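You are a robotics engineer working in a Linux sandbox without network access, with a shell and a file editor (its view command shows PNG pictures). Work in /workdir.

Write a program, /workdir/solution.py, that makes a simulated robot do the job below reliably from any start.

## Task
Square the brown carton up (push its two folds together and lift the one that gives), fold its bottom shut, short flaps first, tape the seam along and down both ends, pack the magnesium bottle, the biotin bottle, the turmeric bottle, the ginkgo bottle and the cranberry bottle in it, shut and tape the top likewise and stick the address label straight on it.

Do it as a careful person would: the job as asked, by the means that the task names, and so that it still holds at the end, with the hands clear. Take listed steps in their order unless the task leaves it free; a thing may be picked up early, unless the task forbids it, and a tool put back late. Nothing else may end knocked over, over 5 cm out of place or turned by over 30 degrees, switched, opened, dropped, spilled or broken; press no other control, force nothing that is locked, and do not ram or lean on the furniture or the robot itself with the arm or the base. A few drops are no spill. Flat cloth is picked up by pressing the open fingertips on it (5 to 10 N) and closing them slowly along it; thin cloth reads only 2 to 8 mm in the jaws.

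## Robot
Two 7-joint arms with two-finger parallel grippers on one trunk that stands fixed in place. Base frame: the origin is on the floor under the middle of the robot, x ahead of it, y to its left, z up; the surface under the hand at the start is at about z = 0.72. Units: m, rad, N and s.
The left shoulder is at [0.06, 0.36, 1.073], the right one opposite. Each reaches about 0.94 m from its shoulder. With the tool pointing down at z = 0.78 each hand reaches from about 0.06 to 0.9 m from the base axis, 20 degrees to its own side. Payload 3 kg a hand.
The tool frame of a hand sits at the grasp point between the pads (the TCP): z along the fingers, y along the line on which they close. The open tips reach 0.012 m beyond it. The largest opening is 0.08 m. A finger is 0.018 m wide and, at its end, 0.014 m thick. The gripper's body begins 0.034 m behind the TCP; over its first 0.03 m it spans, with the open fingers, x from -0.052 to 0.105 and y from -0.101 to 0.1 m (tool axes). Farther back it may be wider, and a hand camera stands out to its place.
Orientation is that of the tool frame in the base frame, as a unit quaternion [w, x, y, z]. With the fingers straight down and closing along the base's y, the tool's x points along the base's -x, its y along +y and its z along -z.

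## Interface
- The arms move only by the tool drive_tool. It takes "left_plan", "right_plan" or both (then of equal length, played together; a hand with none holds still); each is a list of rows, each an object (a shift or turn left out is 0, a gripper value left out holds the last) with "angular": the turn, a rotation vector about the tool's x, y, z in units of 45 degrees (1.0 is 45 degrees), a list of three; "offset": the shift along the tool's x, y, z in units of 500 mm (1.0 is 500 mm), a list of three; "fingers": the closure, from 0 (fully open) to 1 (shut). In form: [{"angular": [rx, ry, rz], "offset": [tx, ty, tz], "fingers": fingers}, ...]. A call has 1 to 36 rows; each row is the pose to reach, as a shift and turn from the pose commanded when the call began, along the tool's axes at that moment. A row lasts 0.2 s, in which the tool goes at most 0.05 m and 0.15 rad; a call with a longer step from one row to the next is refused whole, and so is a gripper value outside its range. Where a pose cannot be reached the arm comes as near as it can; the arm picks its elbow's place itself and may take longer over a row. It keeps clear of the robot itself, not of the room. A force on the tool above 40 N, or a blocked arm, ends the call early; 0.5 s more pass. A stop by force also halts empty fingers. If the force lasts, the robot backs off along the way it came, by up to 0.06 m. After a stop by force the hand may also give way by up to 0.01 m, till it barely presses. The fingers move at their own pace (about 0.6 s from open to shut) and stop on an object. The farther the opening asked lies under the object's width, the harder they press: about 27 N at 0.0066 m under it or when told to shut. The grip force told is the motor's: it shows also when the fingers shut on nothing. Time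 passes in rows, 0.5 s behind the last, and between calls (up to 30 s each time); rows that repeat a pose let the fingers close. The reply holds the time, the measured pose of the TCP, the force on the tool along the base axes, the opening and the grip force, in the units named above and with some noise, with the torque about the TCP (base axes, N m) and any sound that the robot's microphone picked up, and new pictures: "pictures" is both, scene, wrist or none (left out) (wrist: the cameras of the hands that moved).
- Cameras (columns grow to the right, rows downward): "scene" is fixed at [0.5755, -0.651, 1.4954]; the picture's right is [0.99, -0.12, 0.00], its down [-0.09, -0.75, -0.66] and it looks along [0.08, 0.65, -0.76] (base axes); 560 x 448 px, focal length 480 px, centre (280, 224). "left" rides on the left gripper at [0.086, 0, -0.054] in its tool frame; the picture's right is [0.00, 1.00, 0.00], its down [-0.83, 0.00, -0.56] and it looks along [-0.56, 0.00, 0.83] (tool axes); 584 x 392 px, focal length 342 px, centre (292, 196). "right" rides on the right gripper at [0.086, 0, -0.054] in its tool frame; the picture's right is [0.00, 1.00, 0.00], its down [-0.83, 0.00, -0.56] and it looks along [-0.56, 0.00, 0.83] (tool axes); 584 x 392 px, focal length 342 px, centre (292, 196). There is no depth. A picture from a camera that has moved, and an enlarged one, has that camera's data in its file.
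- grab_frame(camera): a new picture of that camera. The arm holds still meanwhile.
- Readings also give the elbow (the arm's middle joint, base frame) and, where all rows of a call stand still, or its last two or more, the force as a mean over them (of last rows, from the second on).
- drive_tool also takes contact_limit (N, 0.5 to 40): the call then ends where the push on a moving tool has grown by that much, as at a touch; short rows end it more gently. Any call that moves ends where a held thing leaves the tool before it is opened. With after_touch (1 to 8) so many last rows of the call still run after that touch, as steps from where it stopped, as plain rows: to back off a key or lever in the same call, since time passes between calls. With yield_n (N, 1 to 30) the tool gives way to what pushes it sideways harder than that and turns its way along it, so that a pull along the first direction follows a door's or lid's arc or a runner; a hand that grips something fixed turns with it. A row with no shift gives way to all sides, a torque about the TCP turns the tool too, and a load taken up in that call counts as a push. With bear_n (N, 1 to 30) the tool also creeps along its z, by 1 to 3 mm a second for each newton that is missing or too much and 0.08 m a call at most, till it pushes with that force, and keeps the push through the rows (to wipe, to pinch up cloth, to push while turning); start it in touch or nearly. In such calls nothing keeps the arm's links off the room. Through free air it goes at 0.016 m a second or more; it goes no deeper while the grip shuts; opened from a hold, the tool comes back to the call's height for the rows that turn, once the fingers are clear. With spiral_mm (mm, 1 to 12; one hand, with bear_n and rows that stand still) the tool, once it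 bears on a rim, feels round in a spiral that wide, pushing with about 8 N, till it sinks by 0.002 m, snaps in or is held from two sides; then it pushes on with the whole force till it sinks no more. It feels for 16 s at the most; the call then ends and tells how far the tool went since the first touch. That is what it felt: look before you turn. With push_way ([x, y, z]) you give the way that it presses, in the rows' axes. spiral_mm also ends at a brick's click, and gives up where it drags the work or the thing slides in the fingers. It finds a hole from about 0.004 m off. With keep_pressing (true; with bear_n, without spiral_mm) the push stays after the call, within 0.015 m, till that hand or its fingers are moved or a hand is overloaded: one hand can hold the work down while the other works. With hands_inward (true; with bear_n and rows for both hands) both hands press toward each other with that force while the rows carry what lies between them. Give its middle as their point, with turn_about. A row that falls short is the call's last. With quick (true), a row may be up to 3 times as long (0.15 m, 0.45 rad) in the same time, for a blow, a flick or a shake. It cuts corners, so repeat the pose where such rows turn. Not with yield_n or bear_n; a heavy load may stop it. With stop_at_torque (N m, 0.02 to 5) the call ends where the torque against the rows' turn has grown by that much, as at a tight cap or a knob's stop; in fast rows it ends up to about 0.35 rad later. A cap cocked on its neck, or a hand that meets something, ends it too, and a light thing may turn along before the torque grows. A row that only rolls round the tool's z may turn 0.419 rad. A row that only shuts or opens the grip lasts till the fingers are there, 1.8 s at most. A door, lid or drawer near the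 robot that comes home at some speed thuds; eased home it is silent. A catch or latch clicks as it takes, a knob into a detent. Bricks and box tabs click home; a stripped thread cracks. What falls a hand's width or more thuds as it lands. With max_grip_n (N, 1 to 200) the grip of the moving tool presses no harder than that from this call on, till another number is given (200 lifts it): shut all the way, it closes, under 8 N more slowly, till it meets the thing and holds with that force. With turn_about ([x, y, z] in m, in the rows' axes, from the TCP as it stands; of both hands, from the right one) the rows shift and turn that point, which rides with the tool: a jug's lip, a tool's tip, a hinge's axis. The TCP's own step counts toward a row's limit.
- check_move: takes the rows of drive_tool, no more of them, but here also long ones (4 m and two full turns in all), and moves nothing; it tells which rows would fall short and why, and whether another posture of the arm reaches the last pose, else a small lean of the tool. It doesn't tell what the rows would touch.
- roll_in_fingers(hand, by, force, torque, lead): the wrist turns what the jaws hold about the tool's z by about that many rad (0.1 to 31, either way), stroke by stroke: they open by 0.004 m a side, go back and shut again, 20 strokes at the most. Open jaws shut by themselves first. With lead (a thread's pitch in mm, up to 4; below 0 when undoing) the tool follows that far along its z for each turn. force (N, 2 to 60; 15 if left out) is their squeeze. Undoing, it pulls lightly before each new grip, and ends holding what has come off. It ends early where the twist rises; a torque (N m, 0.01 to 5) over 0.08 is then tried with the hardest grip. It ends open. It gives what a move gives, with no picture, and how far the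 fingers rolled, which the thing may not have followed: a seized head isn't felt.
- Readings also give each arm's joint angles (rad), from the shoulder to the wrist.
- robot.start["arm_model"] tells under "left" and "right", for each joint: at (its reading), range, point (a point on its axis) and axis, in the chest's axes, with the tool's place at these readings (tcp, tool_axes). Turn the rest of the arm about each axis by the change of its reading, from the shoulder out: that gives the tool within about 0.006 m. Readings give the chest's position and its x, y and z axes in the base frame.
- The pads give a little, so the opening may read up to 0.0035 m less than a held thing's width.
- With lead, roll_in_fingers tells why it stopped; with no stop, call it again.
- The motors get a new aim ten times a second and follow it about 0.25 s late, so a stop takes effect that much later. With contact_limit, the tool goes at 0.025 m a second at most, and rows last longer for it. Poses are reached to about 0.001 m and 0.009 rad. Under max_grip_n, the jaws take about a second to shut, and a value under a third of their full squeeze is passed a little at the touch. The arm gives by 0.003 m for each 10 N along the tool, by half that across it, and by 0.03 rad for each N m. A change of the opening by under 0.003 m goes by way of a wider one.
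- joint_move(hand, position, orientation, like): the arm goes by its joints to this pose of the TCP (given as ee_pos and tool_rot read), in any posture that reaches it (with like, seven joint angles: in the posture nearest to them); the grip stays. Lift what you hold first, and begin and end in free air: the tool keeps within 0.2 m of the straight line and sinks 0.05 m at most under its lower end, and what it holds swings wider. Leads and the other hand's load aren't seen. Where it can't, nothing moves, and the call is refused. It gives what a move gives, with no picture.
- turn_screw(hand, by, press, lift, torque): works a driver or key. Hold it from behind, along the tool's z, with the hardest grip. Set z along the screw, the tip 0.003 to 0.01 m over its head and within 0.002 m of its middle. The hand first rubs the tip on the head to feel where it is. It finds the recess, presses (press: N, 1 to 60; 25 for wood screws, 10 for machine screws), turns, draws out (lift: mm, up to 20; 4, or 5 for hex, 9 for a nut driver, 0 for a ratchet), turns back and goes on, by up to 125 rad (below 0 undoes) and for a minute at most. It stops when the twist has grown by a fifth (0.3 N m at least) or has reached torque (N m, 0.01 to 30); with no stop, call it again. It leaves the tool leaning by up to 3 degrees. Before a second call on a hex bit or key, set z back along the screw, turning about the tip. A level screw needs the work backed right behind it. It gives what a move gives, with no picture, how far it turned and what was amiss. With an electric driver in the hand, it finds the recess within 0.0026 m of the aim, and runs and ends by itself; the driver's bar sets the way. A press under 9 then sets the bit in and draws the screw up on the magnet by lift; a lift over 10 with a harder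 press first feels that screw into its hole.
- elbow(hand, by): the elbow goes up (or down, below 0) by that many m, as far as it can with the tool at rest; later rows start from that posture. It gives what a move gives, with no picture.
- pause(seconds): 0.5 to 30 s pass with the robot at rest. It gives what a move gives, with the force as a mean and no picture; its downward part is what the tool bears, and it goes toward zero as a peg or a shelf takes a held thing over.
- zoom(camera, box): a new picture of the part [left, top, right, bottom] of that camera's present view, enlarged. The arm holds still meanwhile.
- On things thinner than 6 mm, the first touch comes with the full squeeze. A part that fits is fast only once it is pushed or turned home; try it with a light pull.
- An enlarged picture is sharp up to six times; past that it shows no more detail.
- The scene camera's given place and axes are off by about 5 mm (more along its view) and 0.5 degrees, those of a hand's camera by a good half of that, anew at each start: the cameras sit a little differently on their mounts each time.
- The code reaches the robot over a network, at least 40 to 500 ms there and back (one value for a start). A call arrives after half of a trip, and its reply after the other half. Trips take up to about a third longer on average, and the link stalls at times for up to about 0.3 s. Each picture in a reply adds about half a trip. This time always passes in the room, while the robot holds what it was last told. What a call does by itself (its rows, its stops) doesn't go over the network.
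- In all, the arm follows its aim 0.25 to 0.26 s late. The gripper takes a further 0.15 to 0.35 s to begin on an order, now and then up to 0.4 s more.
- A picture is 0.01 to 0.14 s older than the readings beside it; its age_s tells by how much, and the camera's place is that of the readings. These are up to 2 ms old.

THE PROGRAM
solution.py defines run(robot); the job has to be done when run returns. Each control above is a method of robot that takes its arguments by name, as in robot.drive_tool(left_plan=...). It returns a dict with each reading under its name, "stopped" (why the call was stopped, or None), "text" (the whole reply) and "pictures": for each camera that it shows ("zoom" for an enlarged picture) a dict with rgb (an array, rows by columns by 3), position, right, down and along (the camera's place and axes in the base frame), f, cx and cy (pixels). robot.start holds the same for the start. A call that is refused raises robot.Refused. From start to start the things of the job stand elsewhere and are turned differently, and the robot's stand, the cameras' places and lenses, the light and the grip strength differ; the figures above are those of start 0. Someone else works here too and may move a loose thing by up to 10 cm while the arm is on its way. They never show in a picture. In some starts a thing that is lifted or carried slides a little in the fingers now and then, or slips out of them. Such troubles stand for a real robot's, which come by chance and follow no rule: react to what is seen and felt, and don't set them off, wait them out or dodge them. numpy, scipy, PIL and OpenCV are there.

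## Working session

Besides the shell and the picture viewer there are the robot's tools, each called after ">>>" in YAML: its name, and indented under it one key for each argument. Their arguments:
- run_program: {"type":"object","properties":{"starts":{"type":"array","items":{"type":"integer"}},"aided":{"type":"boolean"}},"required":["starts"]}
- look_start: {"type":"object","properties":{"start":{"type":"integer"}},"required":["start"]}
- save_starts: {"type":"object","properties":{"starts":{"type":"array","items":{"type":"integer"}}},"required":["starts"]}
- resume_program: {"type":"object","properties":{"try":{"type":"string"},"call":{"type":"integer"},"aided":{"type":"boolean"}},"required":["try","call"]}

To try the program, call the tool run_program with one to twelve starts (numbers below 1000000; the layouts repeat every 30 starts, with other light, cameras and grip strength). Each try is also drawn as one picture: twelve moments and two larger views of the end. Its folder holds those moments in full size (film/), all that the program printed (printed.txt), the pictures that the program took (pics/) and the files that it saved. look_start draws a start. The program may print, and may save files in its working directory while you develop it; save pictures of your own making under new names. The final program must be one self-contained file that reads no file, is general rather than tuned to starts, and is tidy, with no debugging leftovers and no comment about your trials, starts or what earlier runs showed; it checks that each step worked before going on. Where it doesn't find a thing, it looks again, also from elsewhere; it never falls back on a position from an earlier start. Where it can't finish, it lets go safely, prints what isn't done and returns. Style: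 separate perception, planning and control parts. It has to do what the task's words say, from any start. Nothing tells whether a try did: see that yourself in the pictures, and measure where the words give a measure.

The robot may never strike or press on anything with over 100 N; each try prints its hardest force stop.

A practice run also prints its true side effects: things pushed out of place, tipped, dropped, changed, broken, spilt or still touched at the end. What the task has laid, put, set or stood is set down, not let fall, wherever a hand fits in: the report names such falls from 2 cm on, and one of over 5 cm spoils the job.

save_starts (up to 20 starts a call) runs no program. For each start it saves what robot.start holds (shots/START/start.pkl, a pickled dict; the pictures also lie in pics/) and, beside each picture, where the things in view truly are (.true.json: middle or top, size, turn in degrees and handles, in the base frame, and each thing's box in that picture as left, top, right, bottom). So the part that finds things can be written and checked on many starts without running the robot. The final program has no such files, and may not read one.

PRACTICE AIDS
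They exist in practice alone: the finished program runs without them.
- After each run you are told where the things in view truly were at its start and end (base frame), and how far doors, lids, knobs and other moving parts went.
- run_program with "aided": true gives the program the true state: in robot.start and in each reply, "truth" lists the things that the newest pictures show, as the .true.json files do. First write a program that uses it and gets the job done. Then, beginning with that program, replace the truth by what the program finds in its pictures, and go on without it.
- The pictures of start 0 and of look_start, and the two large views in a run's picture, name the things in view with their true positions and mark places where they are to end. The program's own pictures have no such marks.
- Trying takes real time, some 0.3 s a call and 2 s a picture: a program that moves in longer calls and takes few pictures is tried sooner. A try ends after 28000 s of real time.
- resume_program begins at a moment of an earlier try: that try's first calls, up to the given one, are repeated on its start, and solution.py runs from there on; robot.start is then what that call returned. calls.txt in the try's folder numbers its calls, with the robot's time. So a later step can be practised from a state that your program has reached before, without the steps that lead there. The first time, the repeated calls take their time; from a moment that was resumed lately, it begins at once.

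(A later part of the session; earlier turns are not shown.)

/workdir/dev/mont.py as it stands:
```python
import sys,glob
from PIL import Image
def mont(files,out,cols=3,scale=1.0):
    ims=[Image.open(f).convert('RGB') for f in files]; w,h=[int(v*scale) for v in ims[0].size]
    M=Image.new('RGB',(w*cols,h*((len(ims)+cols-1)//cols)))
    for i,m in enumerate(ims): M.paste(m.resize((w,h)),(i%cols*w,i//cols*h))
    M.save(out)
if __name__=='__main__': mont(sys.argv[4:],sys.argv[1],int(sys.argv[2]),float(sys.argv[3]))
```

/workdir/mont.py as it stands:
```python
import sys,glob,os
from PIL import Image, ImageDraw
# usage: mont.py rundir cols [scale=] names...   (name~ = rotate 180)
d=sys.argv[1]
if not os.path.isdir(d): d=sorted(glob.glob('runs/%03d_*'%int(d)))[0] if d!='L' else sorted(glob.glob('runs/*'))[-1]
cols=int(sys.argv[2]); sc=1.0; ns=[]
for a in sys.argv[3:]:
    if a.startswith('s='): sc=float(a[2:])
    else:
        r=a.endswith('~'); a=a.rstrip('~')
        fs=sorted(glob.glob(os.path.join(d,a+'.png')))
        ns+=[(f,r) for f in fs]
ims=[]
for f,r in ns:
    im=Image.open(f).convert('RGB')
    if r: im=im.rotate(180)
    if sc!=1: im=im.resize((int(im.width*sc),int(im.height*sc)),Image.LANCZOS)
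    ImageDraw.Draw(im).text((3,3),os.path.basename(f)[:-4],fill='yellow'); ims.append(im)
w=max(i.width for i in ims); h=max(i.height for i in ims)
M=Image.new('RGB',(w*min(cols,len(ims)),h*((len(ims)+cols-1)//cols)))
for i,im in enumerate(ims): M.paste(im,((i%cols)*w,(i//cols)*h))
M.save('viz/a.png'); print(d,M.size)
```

```bash
cd /workdir; for s in 121 151 155 157; do echo == $s; grep -n -i "left the tool\|limit" runs/083_start$s/calls.txt | cut -c1-250; done; sed -n 1,3p runs/083_start151/calls.txt | cut -c1-300; sed -n 1,260p dev/src/40_job.py
```

```text
== 121
== 151
== 155
== 157
1 2.6 s drive_tool
2 2.8 s grab_frame
3 3.1 s grab_frame
# ========================================================================================= the job


class Job:
    """Looks at the carton, does the step that its state calls for, and looks again to see what came of it."""
    TRIES = 6

    def __init__(self, robot):
        self.arms = Arms(robot)
        self.cameras = {hand: Camera(hand) for hand in HANDS}
        self.carton = None
        self.expected = []
        self.table_edge = self.bare_table = None
        self.bottles = {}
        self.gun = self.gun_home = self.gun_pivot = self.label = None
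        self.in_hand = dict.fromkeys(HANDS)
        self.taken_at = None
        self.sealed = set()
        self.lost = {}
        self.packed, self.places_inside, self.fallen_area = {}, list(PLACES_INSIDE), 0.0
        self.label_drawn = self.labelled = False
        self.tries = Counter()

    def run(self):
        self.survey()
        self.work()

    def work(self):
        while True:
            try:
                self.look()
                step = self.next_step()
                if step is None:
                    return
                self.tries[step.__name__, self.carton["stance"]] += 1
                if self.tries[step.__name__, self.carton["stance"]] > self.TRIES:
                    raise GiveUp(f"the step '{step.__name__.replace('_', ' ')}' does not succeed")
                step()
            except Trouble as trouble:
                print("Trying again:", trouble)
                self.tries["trouble"] += 1
                if self.tries["trouble"] > 12:
                    raise GiveUp(str(trouble)) from trouble
                self.back_off()

    def next_step(self):
        carton = self.carton
        less, more = sorted((carton["left"], carton["right"]))
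        if self.lost:
            return self.fetch_gun if "gun" in self.lost else self.find_slipped_bottle
        if carton["stance"] == LYING:
            if any(in_the_way(place) for place in self.bottles.values()):
                return self.make_room
            opened = carton["corner"] > 12
            if astray(carton, self.spot(), 0.009 + 0.025 * opened, 3 + 2 * opened) or carton["x"] > self.table_edge + 0.094:
                return self.draw_near
            return self.square_up if opened else self.push_folds
        if carton["stance"] == UPSIDE_DOWN:
            if "bottom" in self.sealed and less > 56:
                return self.tip_over
            if less > 30:
                return self.seal
            if astray(carton, self.spot(), 0.025, 8):
                return self.slide
            return self.fold_bottom_in if more < 38 else self.fold_bottom_shut
        if carton["stance"] == ON_END:
            return self.stand_upright
        if self.labelled:
            return None
        if "top" in self.sealed and less > 56:
            return self.stick_label
        if len(self.packed) < len(BOTTLES):
            if more > -70:
                return self.slide if not self.packed and more > -20 and astray(carton, self.spot(), 0.012, 5) else self.spread_flaps
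            return self.pack
        if min(carton["far"], carton["near"]) > 55:
            return self.seal if less > 30 else self.shut_top
        return self.shut_top if more < -60 else self.spread_flaps

    def spot(self):
        """Where the carton belongs for the work that is due."""
        carton = self.carton
        if carton["stance"] == LYING:
            return flat_spot(self.table_edge, self.bottles)
        return standing_spot(self.table_edge, self.bottles, carton["stance"], max(carton["left"], carton["right"]) >= 38)

    # ------------------------------------------------------------------------------------- looking

    def view(self, hand):
        hands = {name: self.arms.pose(name).opened(self.arms.gap(name)) for name in HANDS}
        return View(self.arms.picture(hand), self.cameras[hand], hands)

    def view_from(self, hand, pose):
        self.come(hand, pose, "down")
        return self.view(hand)

    def views_from(self, **poses):
        self.arms.move(**poses)
        return [self.view(hand) for hand in poses]

    def views_of(self, hand, place):
        return [self.view_from(hand, pose) for pose in viewpoints(hand, place)]

    def search(self, find, hand, near):
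        """Look for a thing where it is thought to be, then all over the table; a find from afar is checked from nearby."""
        for target in [near] * bool(near) + [{"x": 0.75, "y": y * SIDE[hand]} for y in (0.15, 0.36, -0.05)]:
            found = find(self.views_of(hand, target))
            if found and distance(found, target) > 0.06:
                found = find(self.views_of(hand, found))
            if found:
                return found
        return None

    def seek(self, name, find, hand, near):
        found = self.search(find, hand, near)
        if found is None:
            raise GiveUp(f"the {name} is nowhere to be seen")
        return found

    def survey(self):
        front = self.views_from(left=Pose(vec(0.52, 0.1, 1.08), DOWN, 0.08), right=Pose(vec(0.5, -0.24, 1.08), DOWN, 0.08))
        above = self.views_from(left=Pose(vec(0.7, 0.1, 1.07), pointing(90, 90)), right=Pose(vec(0.7, -0.4, 1.07), pointing(-90, 90)))
        carton = find_flat_carton(front) or find_flat_carton(above)
        if carton is None:
            raise GiveUp("the flat carton is nowhere to be seen")
        self.carton = calibrate(self.cameras, carton, front + above)
        left = front[:1] + self.views_from(left=Pose(vec(0.7, 0.32, 1.05), pointing(90, 90)))
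        self.table_edge = find_table_edge(above + left[1:])
        self.bare_table = bare_table(left)
        self.label = find_label(left, LABEL_ON_FEEDER, FEEDER_YAWS)
        self.gun = self.gun_home = find_gun([front[1], above[1]]) or self.seek("tape gun", find_gun, "right", None)
        for bottle in BOTTLES:
            self.bottles[bottle.name] = self.find_bottle(left, bottle) or self.seek_bottle(bottle, None)

    def seek_bottle(self, bottle, near):
        return self.seek(bottle.name + " bottle", lambda views: self.find_bottle(views, bottle, near), "left", near)

    def find_bottle(self, views, bottle, near=None):
        return find_bottle(views, bottle, bottle_floors(self.table_edge, self.label, self.carton), near)

    def look(self):
        """Find the carton anew with both cameras, from a second pair of places if the first leaves doubt."""
        guesses = self.expected + [self.carton]
        self.part_hands()
        for wide in (False, True):
            poses = carton_viewpoints(guesses[0], wide)
            for hand, pose in poses.items():
                self.come(hand, pose, "down")
            if self.recognise([self.view(hand) for hand in HANDS], guesses):
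                self.expected = []
                return
        raise Trouble("the carton cannot be made out")

    def recognise(self, views, guesses):
        carton, support = track_carton(views, guesses)
        if support > 0.6:
            standing = carton["stance"] in (UPSIDE_DOWN, UPRIGHT)
            self.carton = half_turned(carton) if standing and abs(wrap(carton["yaw"] + 45)) > 90 else carton
        return support > 0.6

    def glance(self, hand):
        """Bring the carton's state up to date from where this hand is."""
        if not self.recognise([self.view(hand)], self.expected + [self.carton]):
            raise Trouble("the carton cannot be made out")
        self.expected = []

    def expect(self, **changes):
        self.expected.insert(0, {**self.carton, **changes})

    # -------------------------------------------------------------------------------------- moving

    def come(self, hand, pose, posture):
        """Bring a hand through the free air to a pose, by its joints if it has to turn far."""
        arms = self.arms
        if np.linalg.norm(rotation_between(arms.aim[hand].R, pose.R)) > 0.9:
            arms.rise(HIGH - 0.04, hand)
            arms.repose(hand, within_stretch(hand, pose.at_height(max(pose.p[2], HIGH - 0.04))), posture)
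        arms.move(**{hand: [within_stretch(hand, pose.at_height(max(pose.p[2], arms.aim[hand].p[2]))), pose]})

    def stand_by(self, hand):
        """Take a hand out of the other's way, to where its camera sees the carton."""
        self.come(hand, side_viewpoint(hand, self.carton), "down")

    def part_hands(self):
        """Lift the hands, and take each to its own side of the carton."""
        self.arms.rise(HIGH - 0.04, *HANDS)
        lacking = {hand: 0.13 - SIDE[hand] * (pose.p[1] - carton_frame(self.carton).p[1]) for hand, pose in self.arms.aim.items()}
        aside = {hand: self.arms.aim[hand].moved(SIDE[hand] * way * Y) for hand, way in lacking.items() if way > 0.02}
        if aside:
            self.arms.move(**aside)

    def back_off(self):
        """Put down what is held, which may itself go wrong once, and take the hands up and away."""
        for action in (self.unload, self.unload, self.withdraw):
            for hand in HANDS[::-1]:
                try:
                    action(hand)
                except Trouble as trouble:
                    print("While backing off:", trouble)

    def unload(self, hand):
        """Put what the hand holds back where it came from, or note where the hand has lost it."""
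        arms, held = self.arms, self.in_hand[hand]
        if held and arms.gap(hand) < 0.012:
            self.lost[held], self.in_hand[hand] = dict(zip("xy", arms.aim[hand].p)), None
            arms.grip(hand, 0.03)
        elif held == "gun":
            arms.move(right=[arms.aim[hand].moved(0.02 * Z), arms.aim[hand].at_height(1.17)])
            self.put_gun(self.gun)
        elif held:
            self.put_bottle(self.taken_at)

    def withdraw(self, hand):
        arms = self.arms
        here = arms.aim[hand]
        if here.p[2] < HIGH - 0.06:
            if 0.001 < arms.gap(hand) < 0.02:
                arms.grip(hand, 0.03)
            arms.move(**{hand: here.moved(-0.06 * here.R[:, 2])}, step=0.02)
            arms.rise(HIGH - 0.04, hand)

    def pinch(self, pose, posture, approach=0.05):
        """Close the left fingers on a flap."""
        self.come("left", pose.moved(-approach * pose.R[:, 2]), posture)
        self.arms.move(left=pose, step=0.02)
        if not 0.001 < self.arms.grip("left", 0.0) < 0.006:
            raise Trouble("the fingers did not catch the flap")

    def let_go_of_flap(self):
        if self.arms.gap("left") < 0.001:
            raise Trouble("the flap has slipped from the fingers")
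        self.arms.grip("left", 0.03)
        self.arms.shift("left", 0.07 * Z)

    def carry_by_flap(self, *stations):
        """Bring the pinched carton into one stance and place after the other, and let go of it."""
        grip = carton_frame(self.carton).inverse() @ self.arms.aim["left"]
        for start, goal in zip((self.carton, *stations), stations):
            self.expected.insert(0, goal)
            frames = carry_frames(start, carton_frame(goal), 0.003 * (start["stance"] == goal["stance"]))
            self.arms.move(left=[frame @ grip for frame in frames], step=0.02)
        self.let_go_of_flap()

    # ---------------------------------------------------------------------------------- squaring up

    def make_room(self):
        self.stand_by("right")
        for _ in range(3):
            for bottle in BOTTLES:
                if in_the_way(self.bottles[bottle.name]):
                    self.move_bottle_aside(bottle)

    def draw_near(self):
        """Drag the lying carton to the table's edge under two fingertips."""
        arms, goal = self.arms, self.spot()
        aside = gun_spot(self.gun, self.carton, goal)
        if astray(self.gun, aside, 0.002, 1):
            self.stand_by("left")
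            self.take_gun()
            self.put_gun(aside)
```

View /workdir/runs/083_start121/film.png

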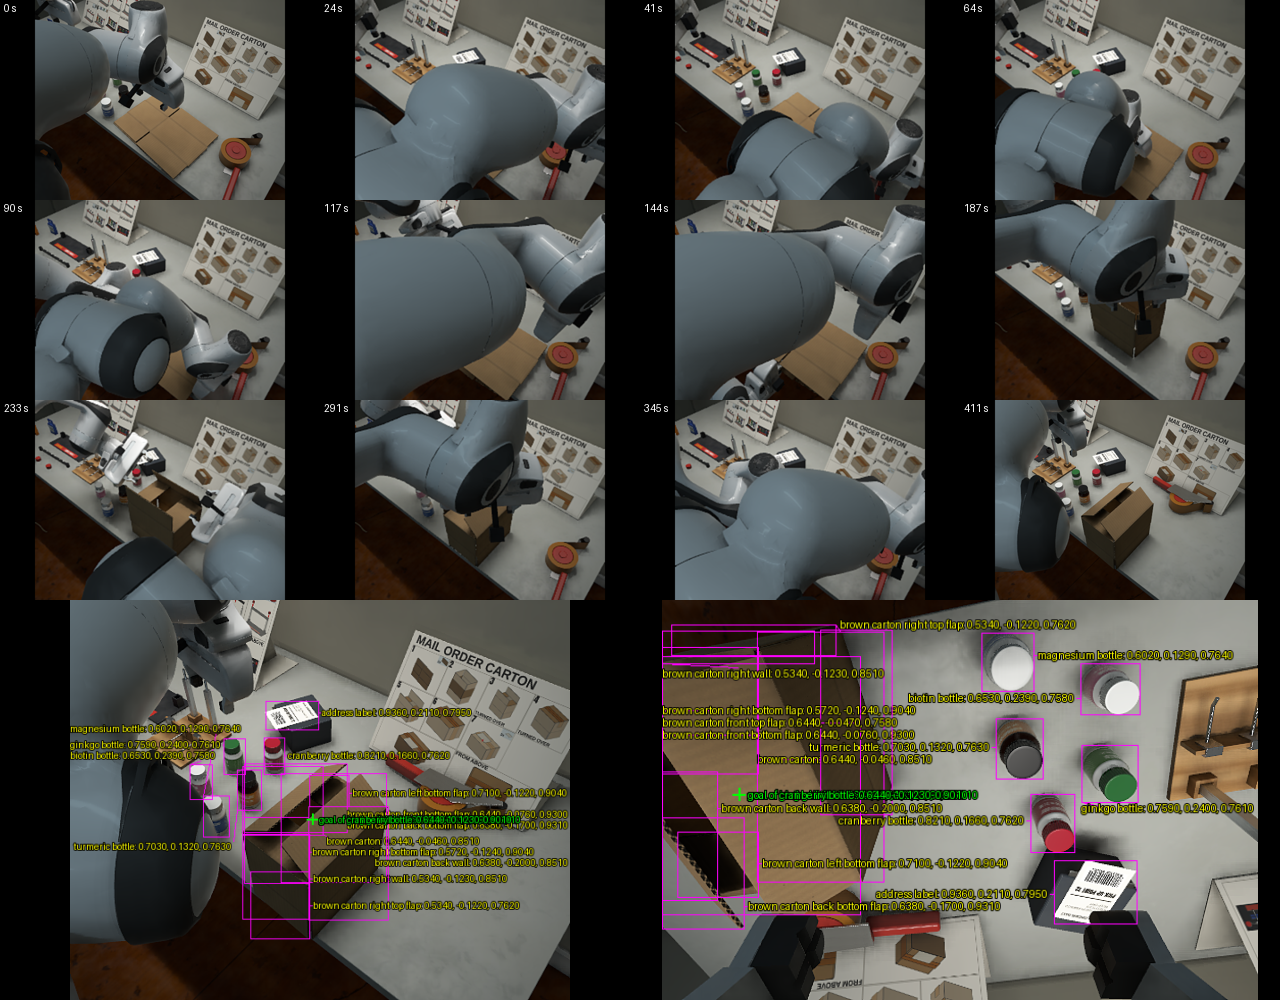

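```bash
cd /workdir; sed -n 583,692p dev/src/40_job.py; sed -n 367,470p dev/src/20_planning.py
```

```text
        arms.move(left=arms.aim["left"].at_height(CARRY_HEIGHT))

    def others(self, bottle):
        return {other: self.bottles[other.name] for other in BOTTLES if other != bottle and other.name in self.bottles}

    def free_spot(self, bottle):
        return bottle_spot(self.others(bottle).values(), self.bare_table, self.table_edge, self.bottles[bottle.name])

    def roomiest_at(self, bottle, poses):
        """The best of these poses of the hand at a bottle, if any has room; a spread flap gives way to the hand."""
        firm = [solid for other, state in self.others(bottle).items() for solid in other.shape(state)]
        firm += carton_shape({**self.carton, "left": -160.0} if self.carton["left"] < -70 else self.carton)
        firm += feeder_shape(self.label) if self.label else []
        return roomiest(poses, cloud(firm), cloud(carton_shape(self.carton)))

    def raising_grips(self, bottle, place):
        """Where to take a lying bottle and where to stand it, if there is room for both."""
        grips = [self.roomiest_at(bottle, poses) for poses in (lying_grips(bottle, place, True), raised_grips(bottle))]
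        return grips if all(grips) else None

    def height_over_others(self, bottle):
        """How high the hand has to carry a lying bottle."""
        floor = self.bottles[bottle.name]["floor"]
        return 0.03 + max([floor + 0.008] + [other.shape(state)[0][:, 2].max() for other, state in self.others(bottle).items()])

    def move_bottle_aside(self, bottle):
        place, spot = self.bottles[bottle.name], self.free_spot(bottle)
        if place["stance"] == LYING:
            self.raise_bottle(bottle)
            return
        grip, entry = self.sight_by_the_flap(bottle) if by_the_flap(place, self.carton) else (self.sight_bottle(bottle, reaching(place)), None)
        if grip:
            self.take_bottle(bottle, grip, bottle.cap_width, entry)
            self.put_bottle(cap_grip(bottle, spot, grip.R))
            self.bottles[bottle.name] = spot

    def raise_bottle(self, bottle):
        """Stand a fallen bottle up, or lay it where there is room for that. Which end is a pale cap may have to be felt."""
        arms = self.arms
        seen = self.bottles[bottle.name] = self.seek_bottle(bottle, self.bottles[bottle.name])
        if seen["stance"] != LYING:
            return
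        for place in (seen, end_for_end(bottle, seen)) if bottle.cap_colour == "pale" else (seen,):
            grips = self.raising_grips(bottle, place)
            if grips is None:
                self.shift_fallen_bottle(bottle)
                return
            grip, end = grips
            if self.close_on(grip, bottle.cap_width):
                self.in_hand["left"], self.taken_at = bottle, grip
                arms.move(left=raising_way(grip, end, self.height_over_others(bottle), arms.reply["left_joint angles"][6]), step=0.02)
                self.set_bottle_down(end)
                arms.grip("left", bottle.cap_width + 0.022)
                arms.move(left=[arms.aim["left"].moved(vec(0, 0.01, 0.04)), arms.aim["left"].moved(vec(0, 0.05, 0.2))])
                self.bottles[bottle.name] = standing_at(*end.p[:2])
                return

    def shift_fallen_bottle(self, bottle):
        """Lay the bottle on a free spot, turned no farther than is needed to stand it up from there."""
        arms, place, spot = self.arms, self.bottles[bottle.name], self.free_spot(bottle)
        grip = self.roomiest_at(bottle, lying_grips(bottle, place, False))
        if grip is None:
            raise Trouble(f"there is no room to take the {bottle.name} bottle")
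        goals = [{**spot, "stance": LYING, "yaw": wrap(place["yaw"] + turned)} for turned in sorted(range(-180, 180, 20), key=abs)]
        ends = [bottle.frame(goal) @ bottle.frame(place).inverse() @ grip for goal in goals]
        fitting = [(goal, end) for goal, end in zip(goals, ends) if -195 < wrist_turn("left", end.R) < 85 and self.roomiest_at(bottle, [end])]
        goal, end = next((pair for pair in fitting if self.raising_grips(bottle, pair[0])), (goals[0], ends[0]))
        self.take_bottle(bottle, grip, bottle.width)
        height = self.height_over_others(bottle)
        arms.move(left=[grip.at_height(height), Pose(end.p, half_turn("left", grip.R, end.R)).at_height(height)], step=0.035)
        self.put_bottle(end, height)
        self.bottles[bottle.name] = goal

    def pack(self):
        """Pack the bottles in turn; a fallen one is stood up first, and waits if there is no room for that yet."""
        def blocked(bottle):
            place = self.bottles[bottle.name]
            return place["stance"] == LYING and self.raising_grips(bottle, place) is None

        self.stand_by("right")
        for _ in range(2 * len(BOTTLES)):
            bottle = min((bottle for bottle in BOTTLES if bottle.name in self.bottles), key=blocked, default=None)
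            if bottle is None:
                return
            place = self.bottles[bottle.name]
            if place["stance"] == LYING or out_of_reach(place) or by_the_flap(place, self.carton):
                self.move_bottle_aside(bottle)
            else:
                self.pack_bottle(bottle)

    def pack_bottle(self, bottle):
        arms = self.arms
        yaw, held = packing_hand(self.places_inside[0][0])
        grip = self.sight_bottle(bottle, turn(Z, packing_turn(self.bottles[bottle.name], yaw)) @ held)
        if grip is None:
            return
        self.take_bottle(bottle, grip, bottle.cap_width)
        self.glance("right")
        for _ in range(len(self.places_inside)):
            pose, here = packing_pose(bottle, self.carton, *self.places_inside[0]), arms.aim["left"].at_height(CARRY_HEIGHT)
            if np.linalg.norm(rotation_between(here.R, pose.R)) > 1:
                turning = [Pose(vec(0.72, 0.13, CARRY_HEIGHT), R) for R in (half_turn("left", here.R, pose.R), pose.R)]
                arms.move(left=[here, *turning], swing=0.15)
            if self.is_free(pose):
                break
            self.places_inside.append(self.places_inside.pop(0))
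        else:
            raise Trouble(f"there is no room in the carton for the {bottle.name} bottle")
        self.set_bottle_down(pose)
        self.count_packed(bottle, self.places_inside[0])
# ------------------------------------------------------------------------------- bottles and label

# Places in the carton, in the order in which they are tried; five are enough unless a bottle has fallen in.
CORNERS = [(-0.05, -0.028), (-0.05, 0.029), (0.05, -0.029), (0.05, 0.029)]
PLACES_INSIDE = [(0.0, 0.0), *CORNERS, *((x, y) for x in (0.015, 0.05, -0.015, -0.05) for y in (0.0, 0.032, -0.032))]


def packing_hand(x):
    """The hand's turn and lean for a place so far along the carton, to keep clear of the standing short flaps."""
    return (-45, DOWN) if x == 0 else (0 if x > 0 else -180, turn(Y, -8) @ DOWN)


def packing_pose(bottle, carton, x, y):
    yaw, held = packing_hand(x)
    return (rim_frame(carton) @ Pose(vec(x, y, 0), turn(Z, yaw) @ held)).at_height(CARTON_FLOOR + bottle.height - 0.001)


def inside_viewpoints(carton):
    rim = rim_frame(carton)
    return [looking(rim.point(vec(-0.07, aside, 0.27)), rim.point(-0.04 * Z)) for aside in (-0.045, 0.035)]


def cap_grip(bottle, place, R):
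    return Pose(vec(place["x"], place["y"], place["floor"] + bottle.height - 0.001), R)


def reaching(place):
    """How the left hand is turned to take a bottle from above; for a far one it points outward, camera up."""
    dx, dy = vec(place["x"], place["y"]) - SHOULDER["left"]
    distance = np.hypot(dx, dy)
    if distance < 0.78:
        return DOWN
    return pointing(np.degrees(np.arctan2(dy, dx)), np.interp(distance, (0.78, 0.83, 0.87, 0.9, 0.94), (80, 68, 57, 46, 30)))


def grip_by_the_flap(bottle, place, carton):
    """A grip on the cap with the fingers closing along the flap's edge, and the pose beyond that edge that leads to it."""
    frame = place_of(carton)
    grip = cap_grip(bottle, place, pointing(carton["yaw"] - 90, 70))
    return grip, grip.moved(max(0.18 - frame.local(grip.p)[1], 0) * frame.R[:, 1])


def packing_turn(place, yaw):
    """How much of its turn for the place in the carton the hand can make before it takes the bottle."""
    distance = np.linalg.norm(vec(place["x"], place["y"]) - SHOULDER["left"])
    return yaw if distance < 0.74 else max(yaw, -45)


RAISED_HEADING, RAISED_DIP = -105, 20

# The gripper's body, camera, wrist and half open fingers, each by two opposite corners in the tool's frame.
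GRIPPER = np.array([((-0.034, -0.102, -0.11), (0.034, 0.102, -0.034)), ((0.0, -0.04, -0.1), (0.105, 0.04, -0.034)),
                    ((-0.052, -0.052, -0.3), (0.052, 0.052, -0.034)), ((-0.009, -0.042, -0.034), (0.009, 0.042, 0.012))])


def cloud(shape):
    """Points scattered through the solids of a shape."""
    random = np.random.default_rng(0)
    return np.vstack([random.dirichlet(np.full(len(solid), 1.2 / len(solid)), 300) @ solid for solid in shape])


def room(hand, pose, points):
    """How far the gripper keeps from these points, from the table and from the end of its arm's reach."""
    local = pose.local(points)[:, None]
    lowest = min(pose.point(block(*part.T))[:, 2].min() for part in GRIPPER)
    slack = STRETCH - np.linalg.norm(wrist_from_shoulder(hand, pose))
    return min(np.maximum(GRIPPER[:, 0] - local, local - GRIPPER[:, 1]).max(2).min(), lowest - TABLE + 0.004, slack)


def roomiest(poses, firm, yielding):
    """The left hand's pose that keeps best clear of things, and of the firm ones at any rate; the first of equals."""
    def merit(pose):
        least = [min(room("left", pose, points), 0.008) for points in (firm, yielding)]
        return least[0] + 0.05 * least[1] if least[0] > -0.002 else -1.0

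    best = max(poses, key=merit)
    return best if merit(best) > -1 else None


def lying_grips(bottle, place, by_cap):
    """Grips on a lying bottle, the plainest first. One on its cap has the camera on that side, to end on top."""
    leans = [(0, 90 + RAISED_DIP)] if by_cap else [(heading, dip) for dip in (90, 75, 105, 60, 45) for heading in (180, 0)]
    along = bottle.height / 2 - 0.007 if by_cap else -0.008
    middle = place_of(place, place["floor"] + bottle.width / 2)
    return [middle @ Pose(vec(along, 0, 0.001 + 0.0003 * abs(roll)), turn(X, roll) @ pointing(*lean))
            for roll in (0, 10, -10, 20, -20) for lean in leans]


def raised_grips(bottle):
    """Where the hand may end when it has stood a bottle up, holding its cap from the side."""
    return [Pose(vec(x, y, TABLE + bottle.height - 0.007), pointing(RAISED_HEADING, RAISED_DIP))
            for y in (0.16, 0.13, 0.2) for x in (0.68, 0.65, 0.72, 0.62)]


def raising_way(grip, end, height, wrist_roll):
    """Carry the lying bottle at this height, turn it the way that the wrist's last joint allows, and tip it upright."""
    heading = np.degrees(np.arctan2(grip.R[0, 1], -grip.R[1, 1]))
    swing = wrap(RAISED_HEADING - heading)
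    swing += 360 * (swing < 0 and wrist_roll < 0)
    over = Pose(vec(end.p[0], end.p[1], height), pointing(heading, 90 + RAISED_DIP))
    turning = [over._replace(R=turn(Z, k * swing) @ over.R) for k in np.linspace(0, 1, 5)]
    tipping = [Pose(end.p, pointing(RAISED_HEADING, dip)).at_height(max(height, end.p[2] + 0.012))
               for dip in (90 + RAISED_DIP - 20, RAISED_DIP)]
    return [grip.moved(0.01 * Z), grip.moved(0.3 * (end.p - grip.p)).at_height(height), *turning, *tipping]
```

View /workdir/runs/083_start151/film.png

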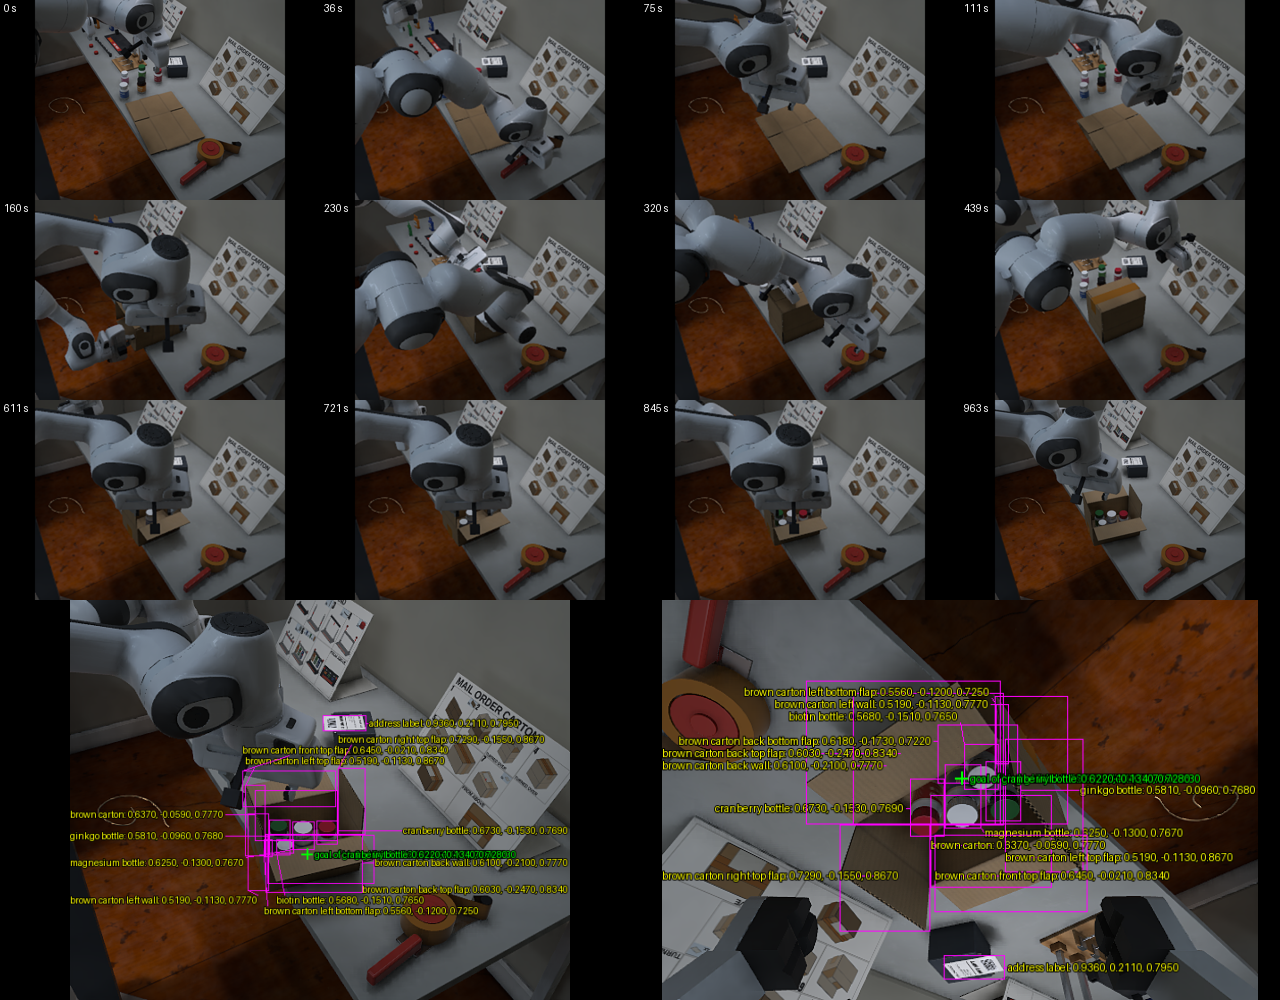

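View /workdir/runs/083_start155/film.png

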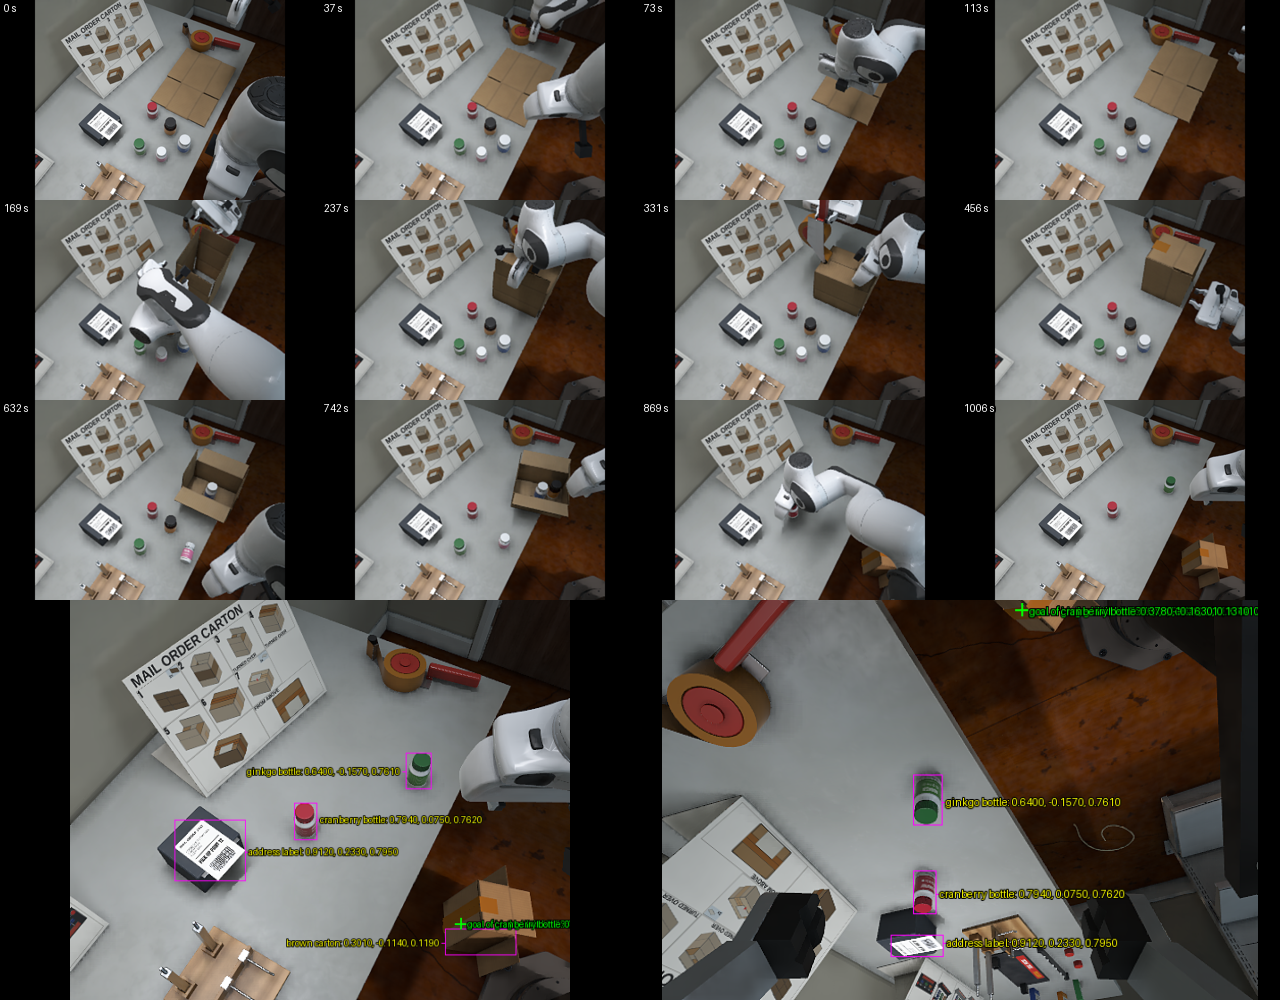

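```bash
cd /workdir; for s in 151 155 157; do echo == $s; awk '$2>560 && $2<900 {printf "%s:%d%s ", $1,$2,($4=="drive_tool"?"":substr($4,1,1))}' runs/083_start$s/calls.txt; echo; done; ls runs/083_start155/pics | grep png | awk -F_ '$1>330' | tr '\n' ' '
```

```text
== 151
308:560 309:562 310:563 311:566 312:568 313:572j 314:574 315:574g 316:576 317:578 318:580 319:581 320:581g 321:584 322:585 323:586 324:587 325:592j 326:594 327:595 328:596g 329:596g 330:598 331:600 332:601g 333:602 334:604j 335:605 336:605g 337:607 338:610j 339:612 340:614 341:614g 342:616 343:616g 344:619 345:619g 346:622 347:622g 348:625 349:625g 350:627 351:628g 352:630 353:632j 354:633 355:635 356:635g 357:635g 358:637 359:640 360:640g 361:643 362:643g 363:645 364:648j 365:650 366:652 367:654 368:656 369:664 370:667 371:670 372:672 373:673 374:675 375:676 376:682j 377:684 378:684g 379:686 380:687 381:689 382:691 383:691g 384:696 385:697 386:699 387:702 388:703 389:703g 390:705 391:706 392:708 393:710 394:710g 395:713 396:714 397:715 398:717 399:721j 400:722 401:724 402:724g 403:725g 404:727 405:729 406:729g 407:730 408:732j 409:734 410:734g 411:735 412:739j 413:740 414:742 415:743g 416:745 417:745g 418:748 419:749g 420:751 421:751g 422:755 423:755g 424:758 425:759g 426:761 427:763j 428:764 429:765 430:766g 431:766g 432:768 433:773j 434:774 435:775g 436:777 437:778 438:780 439:782 440:782g 441:787 442:788 443:790 444:792 445:794 446:799j 447:801 448:801g 449:803 450:805 451:807 452:809 453:809g 454:814 455:815 456:817 457:820 458:822 459:822g 460:824 461:824g 462:827 463:829j 464:831 465:833 466:835 467:837 468:840 469:844 470:846 471:847 472:849 473:850 474:851 475:855j 476:856 477:859 478:859g 479:859g 480:862 481:864 482:864g 483:867 484:867g 485:869 486:871j 487:873 488:875 489:877 490:879 491:881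 492:886 493:887 494:889 495:891 496:892 497:893 498:896j 499:897 500:899 501:899g 
== 155
342:560 343:560g 344:560g 345:562 346:565 347:565g 348:566 349:567 350:569 351:571 352:571g 353:576 354:577 355:578 356:581 357:582 358:586j 359:589 360:589g 361:591 362:592 363:594 364:596 365:596g 366:598 367:599 368:601 369:602 370:606j 371:608 372:609 373:609g 374:610g 375:611 376:614 377:614g 378:615 379:617j 380:618 381:618g 382:619 383:623j 384:624 385:626 386:626g 387:629 388:629g 389:632 390:632g 391:634 392:634g 393:637 394:637g 395:639 396:639g 397:641 398:643j 399:644 400:646 401:646g 402:646g 403:647 404:652j 405:654 406:654g 407:656 408:657 409:659 410:662 411:662g 412:666 413:668 414:669 415:672 416:673 417:677j 418:679 419:679g 420:681 421:681g 422:682 423:686j 424:688 425:690 426:692 427:693 428:699 429:702 430:704 431:705 432:707 433:708 434:714j 435:716 436:716g 437:718 438:719 439:721 440:722 441:722g 442:727 443:731 444:732 445:734 446:735 447:736 448:737 449:742j 450:743 451:744 452:744g 453:744g 454:747 455:749j 456:751 457:753 458:760 459:763 460:764 461:766 462:768j 463:769 464:769g 465:769g 466:771 467:776j 468:777 469:777g 470:779 471:780 472:782 473:783 474:783g 475:788 476:792 477:793 478:795 479:796 480:797 481:798 482:802j 483:803 484:805 485:805g 486:805g 487:807 488:811j 489:813 490:813g 491:815 492:816 493:818 494:820 495:820g 496:824 497:825 498:826 499:829 500:830 501:835j 502:836 503:836g 504:838 505:840 506:842 507:843 508:843g 509:848 510:850 511:851 512:854 513:856 514:856g 515:858 516:860 517:862 518:863 519:863g 520:869 521:871 522:872 523:873 524:874 525:875 526:878 527:880 528:880g 529:880g 530:887 531:888 532:888g 533:888g 534:894 535:895 536:895g 537:895g 
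== 157
295:562 296:563 297:565 298:566 299:568 300:570 301:570g 302:571g 303:573 304:575 305:575g 306:577 307:579j 308:581 309:581g 310:582 311:586j 312:587 313:590 314:590g 315:593 316:593g 317:597 318:597g 319:599 320:600g 321:603 322:603g 323:606 324:606g 325:609 326:611j 327:612 328:614 329:614g 330:615g 331:617 332:620 333:620g 334:622 335:623 336:626 337:627 338:628g 339:632 340:634 341:635 342:638 343:640 344:646j 345:648 346:648g 347:650 348:654j 349:655 350:656g 351:658 352:658g 353:660 354:666j 355:668 356:668g 357:670 358:674j 359:676 360:676g 361:678 362:679g 363:680 364:686j 365:688 366:688g 367:690 368:695j 369:696 370:696g 371:699 372:699g 373:701 374:706j 375:709 376:709g 377:712 378:716j 379:718 380:718g 381:720 382:721g 383:722 384:728j 385:730 386:730g 387:732 388:734 389:736 390:738 391:738g 392:743 393:745 394:747 395:750 396:751 397:751g 398:754 399:755 400:757 401:759 402:759g 403:764 404:766 405:767 406:770 407:771 408:776j 409:778 410:778g 411:781 412:783 413:785 414:787 415:787g 416:792 417:794 418:795 419:799 420:801 421:801g 422:804 423:805 424:808 425:809 426:810g 427:814 428:816 429:817 430:820 431:822 432:824 433:826 434:826g 435:827g 436:830j 437:832 438:835j 439:837 440:839 441:840 442:843 443:845 444:851 445:853 446:855 447:861 448:862 449:865 450:871 451:873 452:875 453:882 454:884 455:890 456:893 457:894 458:898 
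331_left.png 332_right.png 342_left.png 343_right.png 347_left.png 352_right.png 359_left.png 360_right.png 363_right.png 367_right.png 373_left.png 375_left.png 377_left.png 379_left.png 381_left.png 383_left.png 388_left.png 389_right.png 392_left.png 398_right.png 406_left.png 411_right.png 420_left.png 421_right.png 424_right.png 428_right.png 433_left.png 435_left.png 438_left.png 440_left.png 442_left.png 444_left.png 449_left.png 450_right.png 454_left.png 459_right.png 468_left.png 470_left.png 486_left.png 491_right.png 503_left.png 504_right.png 515_left.png 516_right.png 520_left.png 526_right.png 537_left.png 538_right.png 542_left.png 547_right.png 556_left.png 561_right.png 567_left.png 572_right.png 582_left.png 583_right.png 586_left.png 587_right.png 590_left.png 591_right.png 594_left.png 595_right.png 598_left.png 599_right.png 603_left.png 604_right.png 607_left.png 608_right.png 611_left.png 612_right.png 615_left.png 616_right.png 619_left.png 620_right.png 623_left.png 624_right.png 628_left.png 629_right.png 632_left.png 633_right.png 636_left.png 637_right.png 640_left.png 641_right.png 644_left.png 645_right.png 
```

```bash
cd /workdir/runs/083_start155/pics; python3 /workdir/dev/mont.py /tmp/a.png 4 0.75 367_right.png 373_left.png 389_right.png 398_right.png 406_left.png 411_right.png 420_left.png 428_right.png 449_left.png 459_right.png 470_left.png 491_right.png 503_left.png 516_right.png 526_right.png 538_right.png; cat 367_right.json | head -c 600
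```

```text
{"position": [0.5535, -0.0893, 1.1028], "right": [0.4481, 0.894, 0.0034], "down": [0.8656, -0.4347, 0.2486], "along": [0.2236, -0.1084, -0.9687], "f": 341.5, "cx": 292.0, "cy": 196.0, "age_s": 0.029}
```

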